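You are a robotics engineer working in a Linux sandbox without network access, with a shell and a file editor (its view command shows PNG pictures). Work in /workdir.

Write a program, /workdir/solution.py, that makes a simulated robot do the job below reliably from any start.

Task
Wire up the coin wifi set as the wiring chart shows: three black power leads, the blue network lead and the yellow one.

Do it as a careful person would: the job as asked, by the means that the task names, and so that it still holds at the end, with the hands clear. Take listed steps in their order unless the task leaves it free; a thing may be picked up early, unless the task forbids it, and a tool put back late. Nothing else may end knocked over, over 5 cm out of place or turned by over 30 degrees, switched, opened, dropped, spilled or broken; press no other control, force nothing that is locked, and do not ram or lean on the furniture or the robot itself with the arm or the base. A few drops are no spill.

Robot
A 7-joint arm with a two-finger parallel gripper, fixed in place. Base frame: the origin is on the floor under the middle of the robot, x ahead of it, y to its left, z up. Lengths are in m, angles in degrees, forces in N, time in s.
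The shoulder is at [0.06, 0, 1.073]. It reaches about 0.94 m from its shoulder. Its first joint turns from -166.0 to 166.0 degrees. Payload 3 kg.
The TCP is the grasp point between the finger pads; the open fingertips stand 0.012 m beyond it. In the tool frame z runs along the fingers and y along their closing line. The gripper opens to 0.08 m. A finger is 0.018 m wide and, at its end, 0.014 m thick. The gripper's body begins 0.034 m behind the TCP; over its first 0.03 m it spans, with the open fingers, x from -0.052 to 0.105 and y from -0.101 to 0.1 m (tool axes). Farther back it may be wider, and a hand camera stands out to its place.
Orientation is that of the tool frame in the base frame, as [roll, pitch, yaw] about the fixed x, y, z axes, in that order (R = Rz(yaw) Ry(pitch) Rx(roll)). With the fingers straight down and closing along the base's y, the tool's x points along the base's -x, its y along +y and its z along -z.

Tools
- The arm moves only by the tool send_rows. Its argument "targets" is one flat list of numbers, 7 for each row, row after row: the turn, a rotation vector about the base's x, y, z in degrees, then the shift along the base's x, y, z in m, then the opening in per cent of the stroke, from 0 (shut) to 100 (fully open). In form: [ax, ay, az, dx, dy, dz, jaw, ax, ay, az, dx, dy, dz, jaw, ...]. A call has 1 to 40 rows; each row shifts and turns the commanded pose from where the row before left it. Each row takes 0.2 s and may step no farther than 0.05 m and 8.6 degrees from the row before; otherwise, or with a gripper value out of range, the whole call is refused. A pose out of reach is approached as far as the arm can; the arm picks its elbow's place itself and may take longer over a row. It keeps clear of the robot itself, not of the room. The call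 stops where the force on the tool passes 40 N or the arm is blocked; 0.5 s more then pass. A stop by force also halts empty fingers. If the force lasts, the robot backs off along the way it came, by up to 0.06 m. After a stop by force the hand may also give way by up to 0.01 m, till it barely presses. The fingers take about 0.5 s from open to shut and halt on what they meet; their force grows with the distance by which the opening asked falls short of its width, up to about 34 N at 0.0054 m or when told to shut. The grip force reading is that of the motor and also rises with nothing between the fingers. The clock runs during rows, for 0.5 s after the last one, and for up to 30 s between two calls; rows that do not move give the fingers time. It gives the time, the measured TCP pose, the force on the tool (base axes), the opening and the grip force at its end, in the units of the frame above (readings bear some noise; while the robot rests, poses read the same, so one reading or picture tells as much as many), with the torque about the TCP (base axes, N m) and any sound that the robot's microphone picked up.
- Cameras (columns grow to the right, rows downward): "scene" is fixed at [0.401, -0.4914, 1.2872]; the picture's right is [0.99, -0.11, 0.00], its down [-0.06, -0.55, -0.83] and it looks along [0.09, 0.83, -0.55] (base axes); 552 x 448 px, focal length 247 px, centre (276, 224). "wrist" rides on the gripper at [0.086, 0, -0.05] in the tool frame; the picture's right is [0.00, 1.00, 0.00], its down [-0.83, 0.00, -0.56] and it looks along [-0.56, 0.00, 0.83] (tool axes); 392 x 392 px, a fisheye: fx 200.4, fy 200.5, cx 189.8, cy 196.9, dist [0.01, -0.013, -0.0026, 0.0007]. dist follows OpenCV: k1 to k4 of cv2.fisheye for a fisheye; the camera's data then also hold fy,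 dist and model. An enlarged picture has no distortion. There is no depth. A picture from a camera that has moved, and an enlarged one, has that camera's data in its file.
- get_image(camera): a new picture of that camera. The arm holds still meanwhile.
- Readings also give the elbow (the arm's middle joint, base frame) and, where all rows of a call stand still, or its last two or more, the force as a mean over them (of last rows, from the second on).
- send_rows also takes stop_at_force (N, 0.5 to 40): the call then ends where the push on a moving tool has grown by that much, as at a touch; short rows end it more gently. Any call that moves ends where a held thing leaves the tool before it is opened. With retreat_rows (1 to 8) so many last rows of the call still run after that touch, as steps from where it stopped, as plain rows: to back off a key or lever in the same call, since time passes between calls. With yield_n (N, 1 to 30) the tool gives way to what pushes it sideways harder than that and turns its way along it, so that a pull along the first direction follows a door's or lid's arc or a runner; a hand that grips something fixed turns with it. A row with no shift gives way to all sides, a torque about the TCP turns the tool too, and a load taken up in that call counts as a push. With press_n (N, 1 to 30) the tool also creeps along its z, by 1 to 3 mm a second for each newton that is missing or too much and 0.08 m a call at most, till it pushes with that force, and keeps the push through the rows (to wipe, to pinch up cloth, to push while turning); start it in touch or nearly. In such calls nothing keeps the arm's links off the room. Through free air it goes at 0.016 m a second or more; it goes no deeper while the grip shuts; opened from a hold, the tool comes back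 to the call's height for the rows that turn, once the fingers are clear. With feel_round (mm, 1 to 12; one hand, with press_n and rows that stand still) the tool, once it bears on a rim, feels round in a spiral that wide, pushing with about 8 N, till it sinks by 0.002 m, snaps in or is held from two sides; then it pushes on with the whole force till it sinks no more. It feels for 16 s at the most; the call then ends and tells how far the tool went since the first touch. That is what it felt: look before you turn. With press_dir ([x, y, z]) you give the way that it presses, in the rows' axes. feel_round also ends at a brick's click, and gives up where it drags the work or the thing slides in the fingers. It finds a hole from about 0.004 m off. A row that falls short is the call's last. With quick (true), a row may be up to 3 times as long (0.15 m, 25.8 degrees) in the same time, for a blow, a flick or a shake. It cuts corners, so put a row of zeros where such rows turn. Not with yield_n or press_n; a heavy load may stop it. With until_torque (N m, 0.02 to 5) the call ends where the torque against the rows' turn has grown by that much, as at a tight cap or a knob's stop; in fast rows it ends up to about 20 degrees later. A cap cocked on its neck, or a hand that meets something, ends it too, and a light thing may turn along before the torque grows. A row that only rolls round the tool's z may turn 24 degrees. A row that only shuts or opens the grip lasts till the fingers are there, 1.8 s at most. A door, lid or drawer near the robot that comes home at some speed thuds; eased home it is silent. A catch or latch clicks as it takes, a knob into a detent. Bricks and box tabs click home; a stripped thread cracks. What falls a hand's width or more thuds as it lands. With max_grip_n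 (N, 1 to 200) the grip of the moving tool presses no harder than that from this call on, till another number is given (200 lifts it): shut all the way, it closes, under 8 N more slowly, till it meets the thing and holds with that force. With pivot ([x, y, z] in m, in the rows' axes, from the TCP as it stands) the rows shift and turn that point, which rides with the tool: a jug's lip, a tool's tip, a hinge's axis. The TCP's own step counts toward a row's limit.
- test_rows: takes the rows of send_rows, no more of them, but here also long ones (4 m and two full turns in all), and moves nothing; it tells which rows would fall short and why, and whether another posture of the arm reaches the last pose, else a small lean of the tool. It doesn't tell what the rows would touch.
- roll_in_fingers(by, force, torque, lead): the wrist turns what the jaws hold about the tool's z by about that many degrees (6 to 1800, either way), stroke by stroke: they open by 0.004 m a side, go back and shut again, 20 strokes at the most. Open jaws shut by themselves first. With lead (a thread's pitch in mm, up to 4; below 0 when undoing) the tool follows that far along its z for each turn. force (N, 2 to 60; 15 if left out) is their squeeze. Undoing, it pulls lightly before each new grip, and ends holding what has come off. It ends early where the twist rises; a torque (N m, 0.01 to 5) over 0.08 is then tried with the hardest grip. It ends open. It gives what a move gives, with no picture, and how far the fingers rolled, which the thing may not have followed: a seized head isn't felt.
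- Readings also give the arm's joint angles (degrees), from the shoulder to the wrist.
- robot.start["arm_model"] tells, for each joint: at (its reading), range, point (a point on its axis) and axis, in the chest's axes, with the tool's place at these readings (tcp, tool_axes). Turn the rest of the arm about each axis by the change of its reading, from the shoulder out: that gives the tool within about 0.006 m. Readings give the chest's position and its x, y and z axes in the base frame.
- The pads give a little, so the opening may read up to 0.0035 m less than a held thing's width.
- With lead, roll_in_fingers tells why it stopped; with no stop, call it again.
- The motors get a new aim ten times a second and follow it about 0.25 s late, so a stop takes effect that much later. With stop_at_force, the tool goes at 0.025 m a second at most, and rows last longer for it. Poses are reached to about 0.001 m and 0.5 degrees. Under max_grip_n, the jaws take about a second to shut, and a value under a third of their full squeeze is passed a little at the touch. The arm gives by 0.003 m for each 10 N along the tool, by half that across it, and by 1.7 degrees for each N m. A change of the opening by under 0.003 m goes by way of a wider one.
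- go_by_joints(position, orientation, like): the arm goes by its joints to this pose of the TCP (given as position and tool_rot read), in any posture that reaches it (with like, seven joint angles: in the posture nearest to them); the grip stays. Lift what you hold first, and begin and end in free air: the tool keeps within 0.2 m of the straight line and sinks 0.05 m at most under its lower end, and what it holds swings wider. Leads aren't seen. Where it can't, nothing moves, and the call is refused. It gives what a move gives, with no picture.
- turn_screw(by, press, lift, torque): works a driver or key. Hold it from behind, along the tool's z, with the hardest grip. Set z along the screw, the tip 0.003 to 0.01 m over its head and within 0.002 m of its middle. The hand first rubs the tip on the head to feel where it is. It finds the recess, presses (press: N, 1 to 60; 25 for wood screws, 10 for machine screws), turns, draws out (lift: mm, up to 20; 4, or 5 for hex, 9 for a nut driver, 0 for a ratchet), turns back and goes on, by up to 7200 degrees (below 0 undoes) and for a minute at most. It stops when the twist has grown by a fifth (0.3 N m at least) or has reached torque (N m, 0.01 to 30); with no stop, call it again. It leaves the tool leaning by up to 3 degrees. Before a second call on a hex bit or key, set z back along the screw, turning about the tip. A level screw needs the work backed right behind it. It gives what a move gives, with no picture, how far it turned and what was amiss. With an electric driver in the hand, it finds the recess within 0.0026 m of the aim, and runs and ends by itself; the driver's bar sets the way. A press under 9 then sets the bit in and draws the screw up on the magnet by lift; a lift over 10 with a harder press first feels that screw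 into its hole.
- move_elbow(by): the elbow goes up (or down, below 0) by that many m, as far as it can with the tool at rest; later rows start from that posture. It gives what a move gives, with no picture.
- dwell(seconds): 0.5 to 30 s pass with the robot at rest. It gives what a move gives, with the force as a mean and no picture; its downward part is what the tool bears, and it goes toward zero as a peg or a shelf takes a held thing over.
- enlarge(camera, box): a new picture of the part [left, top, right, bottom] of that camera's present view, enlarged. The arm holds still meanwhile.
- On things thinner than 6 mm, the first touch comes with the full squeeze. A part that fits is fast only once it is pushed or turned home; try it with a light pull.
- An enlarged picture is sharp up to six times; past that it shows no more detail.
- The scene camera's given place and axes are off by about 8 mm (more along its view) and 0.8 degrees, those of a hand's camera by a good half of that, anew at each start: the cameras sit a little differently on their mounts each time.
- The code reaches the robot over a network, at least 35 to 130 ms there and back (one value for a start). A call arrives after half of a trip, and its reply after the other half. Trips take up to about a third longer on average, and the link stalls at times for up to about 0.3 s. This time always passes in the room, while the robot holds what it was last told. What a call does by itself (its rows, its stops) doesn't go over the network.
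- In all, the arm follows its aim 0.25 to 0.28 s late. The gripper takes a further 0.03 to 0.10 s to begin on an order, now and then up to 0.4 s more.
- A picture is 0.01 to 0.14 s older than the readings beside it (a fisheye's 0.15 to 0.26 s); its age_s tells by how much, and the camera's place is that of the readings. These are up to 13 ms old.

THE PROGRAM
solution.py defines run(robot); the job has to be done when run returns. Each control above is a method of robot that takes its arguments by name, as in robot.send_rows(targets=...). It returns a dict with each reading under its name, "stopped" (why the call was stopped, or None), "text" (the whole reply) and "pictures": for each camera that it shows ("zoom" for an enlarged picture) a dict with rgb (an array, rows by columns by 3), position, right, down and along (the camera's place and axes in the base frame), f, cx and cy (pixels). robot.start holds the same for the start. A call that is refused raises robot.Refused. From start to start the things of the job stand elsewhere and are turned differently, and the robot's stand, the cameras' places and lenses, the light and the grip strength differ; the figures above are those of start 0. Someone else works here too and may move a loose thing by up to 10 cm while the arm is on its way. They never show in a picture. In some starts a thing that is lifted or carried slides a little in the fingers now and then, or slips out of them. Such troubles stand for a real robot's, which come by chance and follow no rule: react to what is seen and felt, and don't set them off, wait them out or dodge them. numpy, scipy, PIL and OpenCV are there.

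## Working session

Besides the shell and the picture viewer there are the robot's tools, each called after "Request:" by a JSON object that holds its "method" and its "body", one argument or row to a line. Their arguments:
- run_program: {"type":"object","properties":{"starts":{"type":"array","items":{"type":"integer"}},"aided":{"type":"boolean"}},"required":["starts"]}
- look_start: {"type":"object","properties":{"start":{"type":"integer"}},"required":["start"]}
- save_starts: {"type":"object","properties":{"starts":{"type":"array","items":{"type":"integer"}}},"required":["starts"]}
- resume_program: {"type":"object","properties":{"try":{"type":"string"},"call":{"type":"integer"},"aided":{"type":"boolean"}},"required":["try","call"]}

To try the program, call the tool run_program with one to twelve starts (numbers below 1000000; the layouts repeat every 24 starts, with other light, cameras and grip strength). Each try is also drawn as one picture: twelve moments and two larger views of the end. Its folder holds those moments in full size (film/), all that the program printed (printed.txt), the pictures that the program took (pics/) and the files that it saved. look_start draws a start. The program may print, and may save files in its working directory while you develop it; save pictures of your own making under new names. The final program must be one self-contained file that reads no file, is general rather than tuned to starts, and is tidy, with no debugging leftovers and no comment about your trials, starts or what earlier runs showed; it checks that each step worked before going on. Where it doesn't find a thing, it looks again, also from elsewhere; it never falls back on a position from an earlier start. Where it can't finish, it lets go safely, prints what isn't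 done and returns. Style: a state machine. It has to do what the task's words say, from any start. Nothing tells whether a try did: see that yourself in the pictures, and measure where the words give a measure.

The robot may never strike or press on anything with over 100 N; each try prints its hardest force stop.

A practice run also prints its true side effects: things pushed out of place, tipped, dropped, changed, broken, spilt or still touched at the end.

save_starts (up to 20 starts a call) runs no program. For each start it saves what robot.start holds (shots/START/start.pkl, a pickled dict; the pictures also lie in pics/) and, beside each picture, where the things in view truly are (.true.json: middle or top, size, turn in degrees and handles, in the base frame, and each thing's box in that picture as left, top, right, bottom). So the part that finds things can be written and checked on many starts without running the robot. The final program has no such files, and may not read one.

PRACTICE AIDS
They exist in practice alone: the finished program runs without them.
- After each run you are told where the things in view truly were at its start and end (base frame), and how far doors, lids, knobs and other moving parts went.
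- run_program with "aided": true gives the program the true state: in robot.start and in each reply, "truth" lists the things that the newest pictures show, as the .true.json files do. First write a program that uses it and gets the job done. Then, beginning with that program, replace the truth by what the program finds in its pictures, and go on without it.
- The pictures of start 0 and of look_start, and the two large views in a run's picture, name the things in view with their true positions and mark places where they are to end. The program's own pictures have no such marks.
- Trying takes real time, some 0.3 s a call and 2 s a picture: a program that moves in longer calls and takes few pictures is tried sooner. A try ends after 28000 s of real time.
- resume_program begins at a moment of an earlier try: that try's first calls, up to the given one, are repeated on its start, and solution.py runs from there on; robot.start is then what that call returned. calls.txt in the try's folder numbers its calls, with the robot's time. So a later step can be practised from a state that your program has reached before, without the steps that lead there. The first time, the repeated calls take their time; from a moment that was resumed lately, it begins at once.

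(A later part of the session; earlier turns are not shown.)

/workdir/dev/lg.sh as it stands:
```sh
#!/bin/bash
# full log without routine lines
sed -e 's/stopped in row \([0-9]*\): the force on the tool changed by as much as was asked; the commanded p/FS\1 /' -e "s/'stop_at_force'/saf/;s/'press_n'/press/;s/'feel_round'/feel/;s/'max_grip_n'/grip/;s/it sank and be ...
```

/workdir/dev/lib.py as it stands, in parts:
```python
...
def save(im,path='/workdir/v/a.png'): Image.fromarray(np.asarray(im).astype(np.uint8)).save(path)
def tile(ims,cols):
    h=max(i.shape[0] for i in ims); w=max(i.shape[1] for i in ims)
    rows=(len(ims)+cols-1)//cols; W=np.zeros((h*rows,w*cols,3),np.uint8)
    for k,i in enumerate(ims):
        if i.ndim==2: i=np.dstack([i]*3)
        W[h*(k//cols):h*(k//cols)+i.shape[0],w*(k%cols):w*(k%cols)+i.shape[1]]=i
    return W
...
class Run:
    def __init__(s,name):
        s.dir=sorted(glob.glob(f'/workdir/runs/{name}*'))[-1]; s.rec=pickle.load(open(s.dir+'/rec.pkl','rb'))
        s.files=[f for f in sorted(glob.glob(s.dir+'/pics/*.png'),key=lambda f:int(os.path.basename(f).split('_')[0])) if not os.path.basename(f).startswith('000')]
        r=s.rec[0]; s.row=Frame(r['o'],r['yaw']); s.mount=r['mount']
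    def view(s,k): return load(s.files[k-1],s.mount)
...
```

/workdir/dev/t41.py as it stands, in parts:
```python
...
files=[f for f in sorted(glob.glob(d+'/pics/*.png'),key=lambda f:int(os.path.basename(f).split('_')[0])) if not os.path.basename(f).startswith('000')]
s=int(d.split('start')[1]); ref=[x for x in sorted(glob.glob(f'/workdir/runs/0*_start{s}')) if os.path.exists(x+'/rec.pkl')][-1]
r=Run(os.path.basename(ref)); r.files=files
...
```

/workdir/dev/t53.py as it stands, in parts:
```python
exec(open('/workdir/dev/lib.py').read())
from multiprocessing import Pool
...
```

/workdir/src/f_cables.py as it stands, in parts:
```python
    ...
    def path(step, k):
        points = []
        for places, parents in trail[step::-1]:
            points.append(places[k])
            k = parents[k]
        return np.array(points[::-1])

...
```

View /workdir/v/a.png

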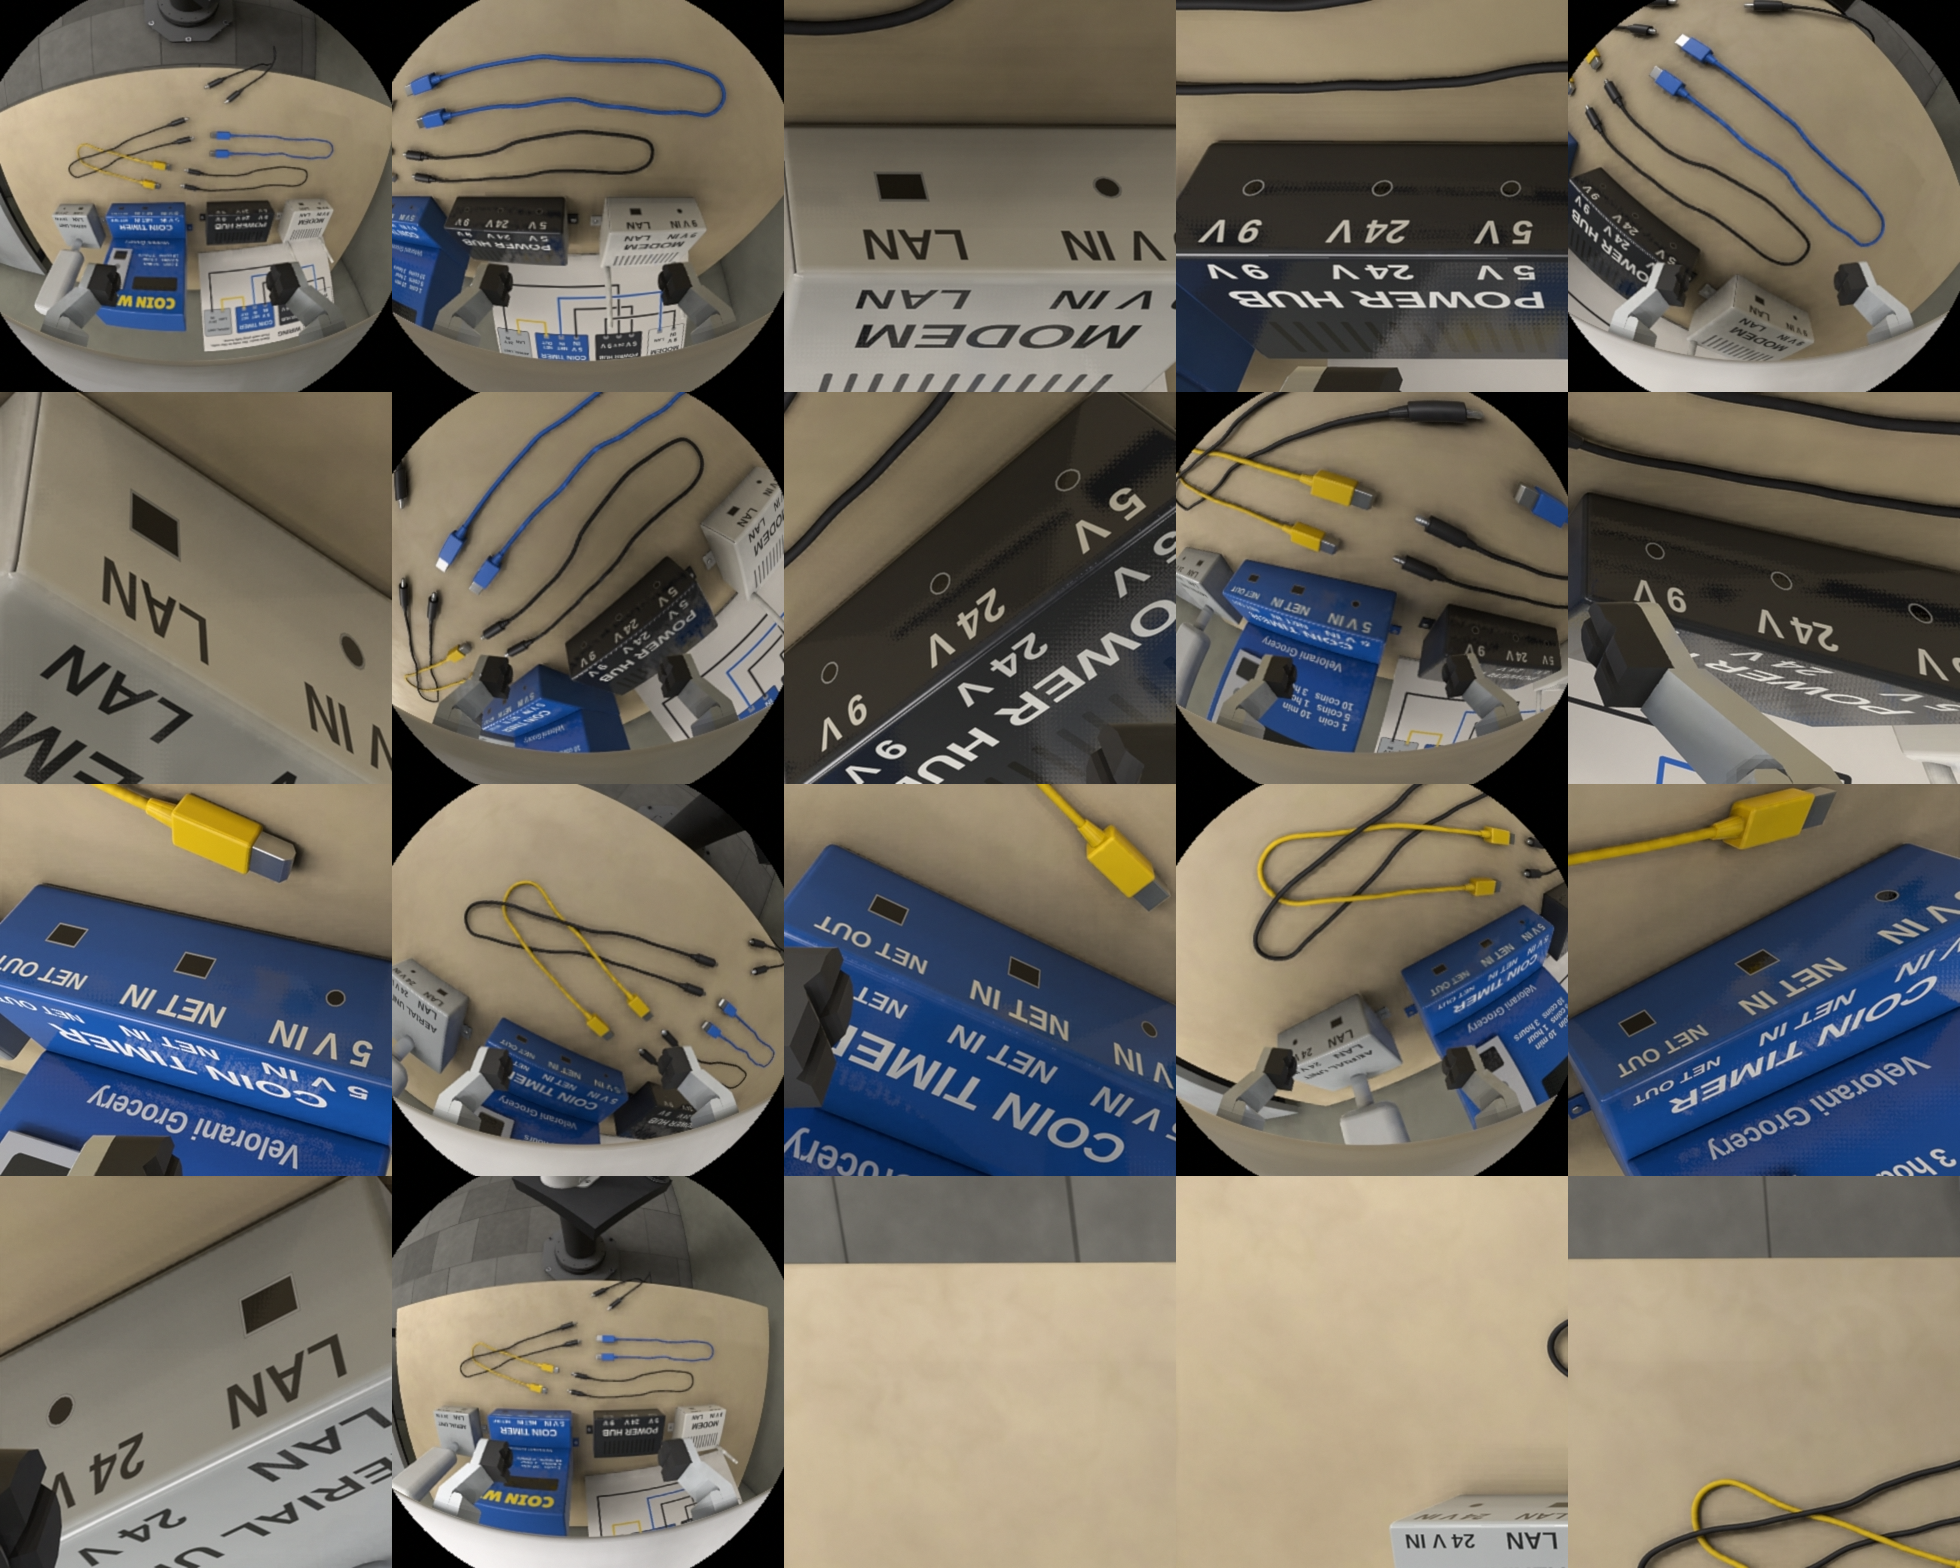

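```bash
cd /workdir && cat > dev/t54.py <<'E'
exec(open('/workdir/dev/lib.py').read())
best={}
for d in sorted(glob.glob('/workdir/runs/0*')):
    if os.path.exists(d+'/rec.pkl'): best[int(d.split('start')[1])%24]=os.path.basename(d)
ims=[]
for k in sorted(best):
    R=Run(best[k]); i=next(i for i in range(1,9) if 'zoom' in R.files[i])
    im=cv2.resize(np.ascontiguousarray(R.view(i).rgb[190:365,45:305][::-1,::-1]),None,fx=1.5,fy=1.5,interpolation=cv2.INTER_CUBIC); cv2.putText(im,str(k),(3,20),0,.7,(255,0,0),2); ims.append(im)
save(tile(ims,5))
E
python3 dev/t54.py
```

```text
(no output)
```

View /workdir/v/a.png

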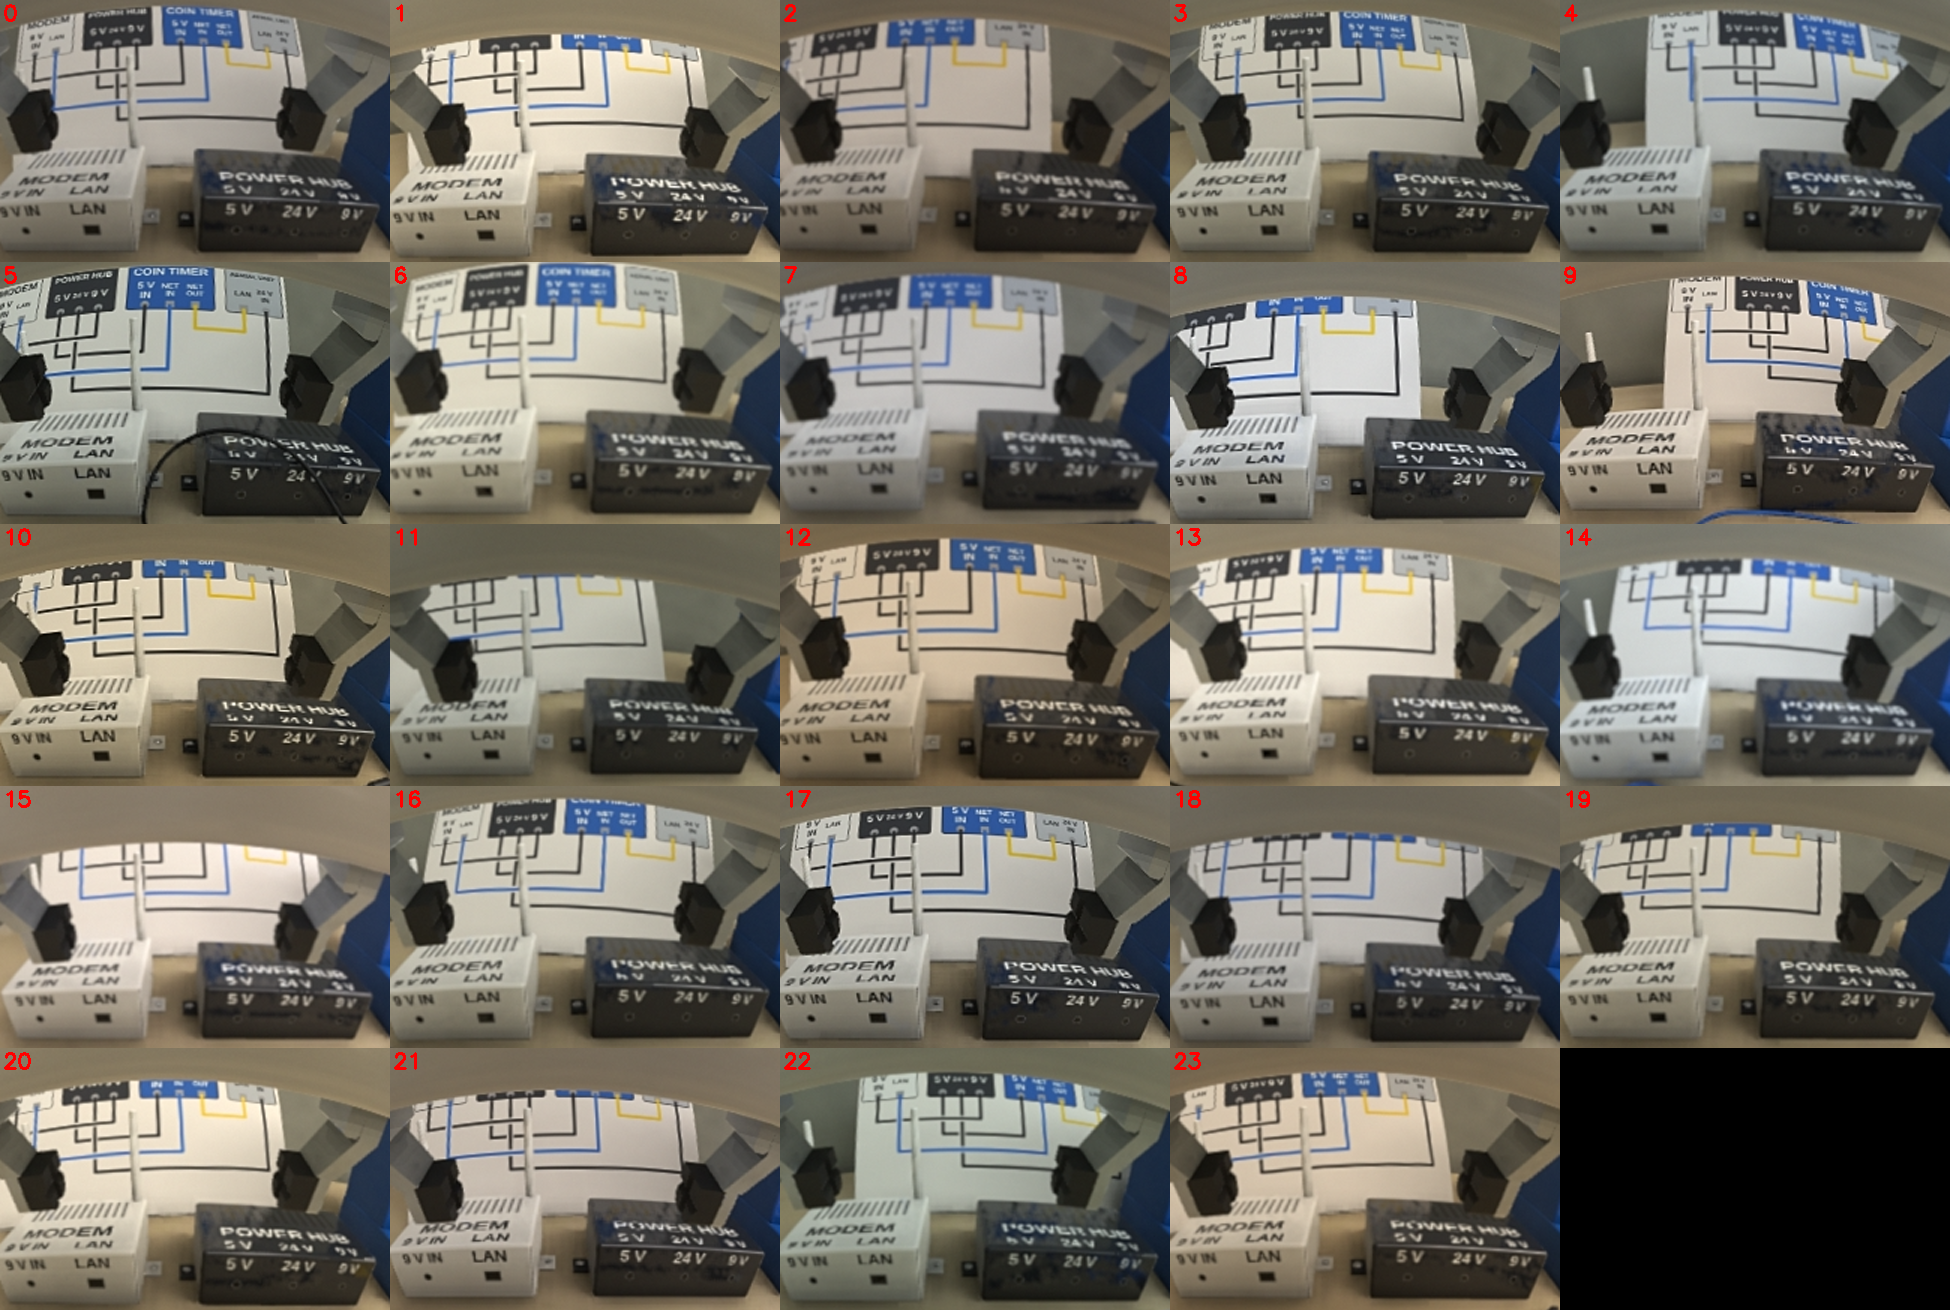

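```bash
cd /workdir && cp -r src old/src_h && cat dev/build.sh && dev/build.sh dev/p_run.py && wc -l src/*.py solution.py && cat dev/p_run.py && cat dev/sl.sh
```

```text
#!/bin/bash
cd /workdir; cat src/*.py "$@" > solution.py; python3 -m py_compile solution.py
   120 src/a_base.py
    61 src/b_coarse.py
   130 src/c_arm.py
   111 src/d_sockets.py
   192 src/e_sheet.py
   150 src/f_cables.py
   243 src/g_plan.py
   626 src/h_job.py
  1705 solution.py
  3338 total


import pickle, time, traceback
import ctypes
_c = ctypes.CDLL('libc.so.6'); _c.mallopt(-3, 32 << 20); _c.mallopt(-1, 1 << 30); cv2.setNumThreads(1)
LOG = open('log.txt', 'w')
np.set_printoptions(precision=1, suppress=True, linewidth=170)
def log(*a): print(*a, file=LOG, flush=True)
def mm(p): return np.round(np.asarray(p) * 1000, 1)
def pl(p): return p and f"{p.colour[:3]}({p.p[0]*1000:.0f},{p.p[1]*1000:.0f},{p.yaw:.0f}|{p.score:.2f})"
LAID = []; _pl = plan_landing
def plan_landing(*a): LAID.append(_pl(*a)); return LAID[-1]
class Spy:
    def __init__(self, robot):
        self.r, self.n, self.pics, self.start, self.Refused, self.truth, self.job = robot, 0, 0, robot.start, robot.Refused, robot.start.get('truth'), None
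    def __getattr__(self, name):
        def call(**k):
            before = self.job and np.array(self.job.arm.reply['position']); out = getattr(self.r, name)(**k); self.n += 1
            if name == 'test_rows': log('      ', 'TEST', 'every row is in reach' in out)
            elif name in ('get_image', 'enlarge'):
                self.pics += 1
                if name == 'get_image': self.truth = out.get('truth')
            elif self.job and name == 'send_rows' and not out.get('stopped') and 'press_n' not in k and np.linalg.norm(before + np.reshape(k['targets'], (-1, 7))[:, 3:6].sum(0) - out['position']) > .008:
                log('      ', self.n, 'short', mm(self.job.arm.frame.local(out['position'])), out['tool_rot'], out['joint angles'], out['text'][:200].replace('\n', ' '))
            elif self.job and (out.get('stopped') or out.get('heard') or len(k) > 1):
                f = self.job.arm.frame
                log('      ', self.n, name[:4], {a: b for a, b in k.items() if a not in ('targets', 'press_dir')}, mm(f.local(out['position'])), 'F', np.array(out['contact_force']) @ f.R, out['finger_gap'], str(out.get('stopped') or '')[:90], out.get('heard', ''))
            return out
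        return call
_shed = Job.shed
def shed(job): _shed(job); log('      SHED', mm(job.arm.p), job.arm.angles)
Job.shed = shed
def run(robot):
    spy = Spy(robot); job = spy.job = Job(spy); arm = job.arm; state = job.find_devices; rec = []; t0 = time.time()
    if 'resume' in globals(): state = resume(job) or state
    while state:
        name = state.__name__
        try: state = state()
        except Exception: log(traceback.format_exc()); print('CRASH', name); break
        f = arm.frame; T = [t for t in spy.truth or [] if 'plug' in t['name']]
        note = ''
        if name == 'survey': note = f'{f.o.tolist()} {f.yaw} {arm.mount.tolist()}'
        if name == 'sort_out':
            note = ' '.join(map(pl, job.loose)) + f' | in {list(job.plugged)} margin {np.sort(job.pairing.cost)[1]:.1f}'
            if T:
                def near(p): return min(range(len(T)), key=lambda i: np.linalg.norm(f.local(T[i]['centre']) - p.p))
                bad = [pl(p) for p in job.loose if np.linalg.norm(f.local(T[near(p)]['centre']) - p.p) > .008]
                if bad: note += f' FALSE {bad}'
                if len(T) == 10 and any(p.colour == 'black' for p in job.loose):
                    if any(a and b and near(a) ^ 1 != near(b) for a, b in job.pairing.pairs()): note += ' MISPAIRED'
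                side = [mm(f.local(t['centre'])[:2]).tolist() for t in T if 'net' in t['name'] and t['tilt'] > 86 and t['foot_top_z'][1] - t['foot_top_z'][0] > .0145 and t['centre'][2] < .75]
                if side: note += f' SIDE {side}'
                odd = [(mm(f.local(t['centre'])).tolist(), t['tilt']) for t in T if not -.002 < f.local(t['centre'])[2] < .009 and f.local(t['centre'])[0] < -.016]
                if odd: note += f' RAISED {odd}'
            if len(job.loose) + len(job.plugged) < 10: note += ' MISSING'
            rec.append(dict(pics=spy.pics, call=spy.n, truth=spy.truth, o=f.o, yaw=f.yaw, mount=arm.mount, plugged={s: p.colour for s, p in job.plugged.items()}))
            pickle.dump(rec, open('rec.pkl', 'wb'))
        if name in ('make_way', 'approach'):
            g = job.step.grasp; note = f'{pl(job.step.plug)} -> {job.step.socket} cost {g.cost:.1f} {"BACK" * g.backwards} {f'PITCH {g.angles[1]:.0f} ' * int(g.angles[1] > 0)}roll {g.angles[2]:.0f} z {g.p[2]*1000:.1f}'
        if name == 'pinch': g = job.step.grasp; note = f'{pl(job.step.plug)} s {np.linalg.norm(job.step.line - g.p[:2], axis=1).argmin() * 3 - 48} at {mm(g.p[:2])} gap {arm.gap}'
        if name in ('straighten',): note = f'at {mm(arm.p)} {arm.angles}'
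        if name == 'hoist': note = f'landing {pl(job.step.landing)}'
        if name in ('shift', 'lay_down'): note = f'to {pl(LAID[-1]) if LAID else None} at {mm(arm.p[:2])}'
        if name == 'scan' and job.doubtful: note = str(job.doubtful)
        if name == 'take': note = f'gap {arm.gap} held {None if job.held is None else mm(job.held)}'
        if name == 'carry' and state == job.insert and T:
            w = arm.look(); arm.zoom(w, arm.p + box_edges(-.032, .032, -.01, .01, 0.006, .012) @ arm.R.T)
            T = [t for t in spy.truth if 'plug' in t['name']]
            t = min(T, key=lambda t: np.linalg.norm(f.local(t['centre']) - arm.p)); globals().get('TILT', [0])[0] = t['tilt']; note = f"true held {mm(f.local(t['centre']) - arm.p)} tilt {t['tilt']} pic {spy.pics} j {arm.reply['joint angles']}"
        if name == 'sort_out' and len(rec) > 10 and len(rec[-11]['plugged']) >= len(job.plugged): print('STUCK'); state = None
        if (name, state and state.__name__) not in (('choose', 'make_way'), ('scan', 'sort_out'), ('choose', 'pinch'), ('choose', 'brush')): log(spy.n, f"{arm.reply['clock']:.0f}s/{time.time()-t0:.0f}", name, '>', state and state.__name__, note)
    print('plugged', len(job.plugged), 'tries', list(job.tries.values()))
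#!/bin/bash
# short log: states only, plus unusual calls
for d in /workdir/runs/$1*; do echo "== $(basename $d)"; /workdir/dev/lg.sh $(basename $d) | python3 -c "
import sys,re
for l in sys.stdin:
    l=l.rstrip()
    if l.startswith('   '):
        if re.search(r'SHED|feel|pop|thud|limit|blocked|left|short|crack',l): print('   ',l.strip()[:170])
        continue
    if re.search(r'find_devices > survey|survey > scan|take > carry|finish|> leave_in|leave_in > scan',l): continue
    m=re.match(r'(\d+) (\S+) sort_out > choose (.*?) ?margin (\S+)(.*)',l)
    if m:
        if m[5].strip() or float(m[4])<8 and 'bla' in m[3]: print(m[1],'scan','margin',m[4],m[5])
        continue
    m=re.match(r'(\d+) \S+ carry > insert true held (\[.*?\]) tilt (\d+)',l)
    if m:
        h=[float(x) for x in m[2][1:-1].split()]
        if abs(int(m[3])-90)>5 or abs(h[1])>1 or not -1.5<h[0]<4.5: print(m[1],'held',h,m[3])
        continue
    if 'carry > insert' in l: continue
    print(re.sub(r' \d+s/\d+','',l).replace('approach > take ','').replace(' roll 0 z 13.2','')[:200])
"; tail -1 $d/log.txt | cut -c1-30; done
```

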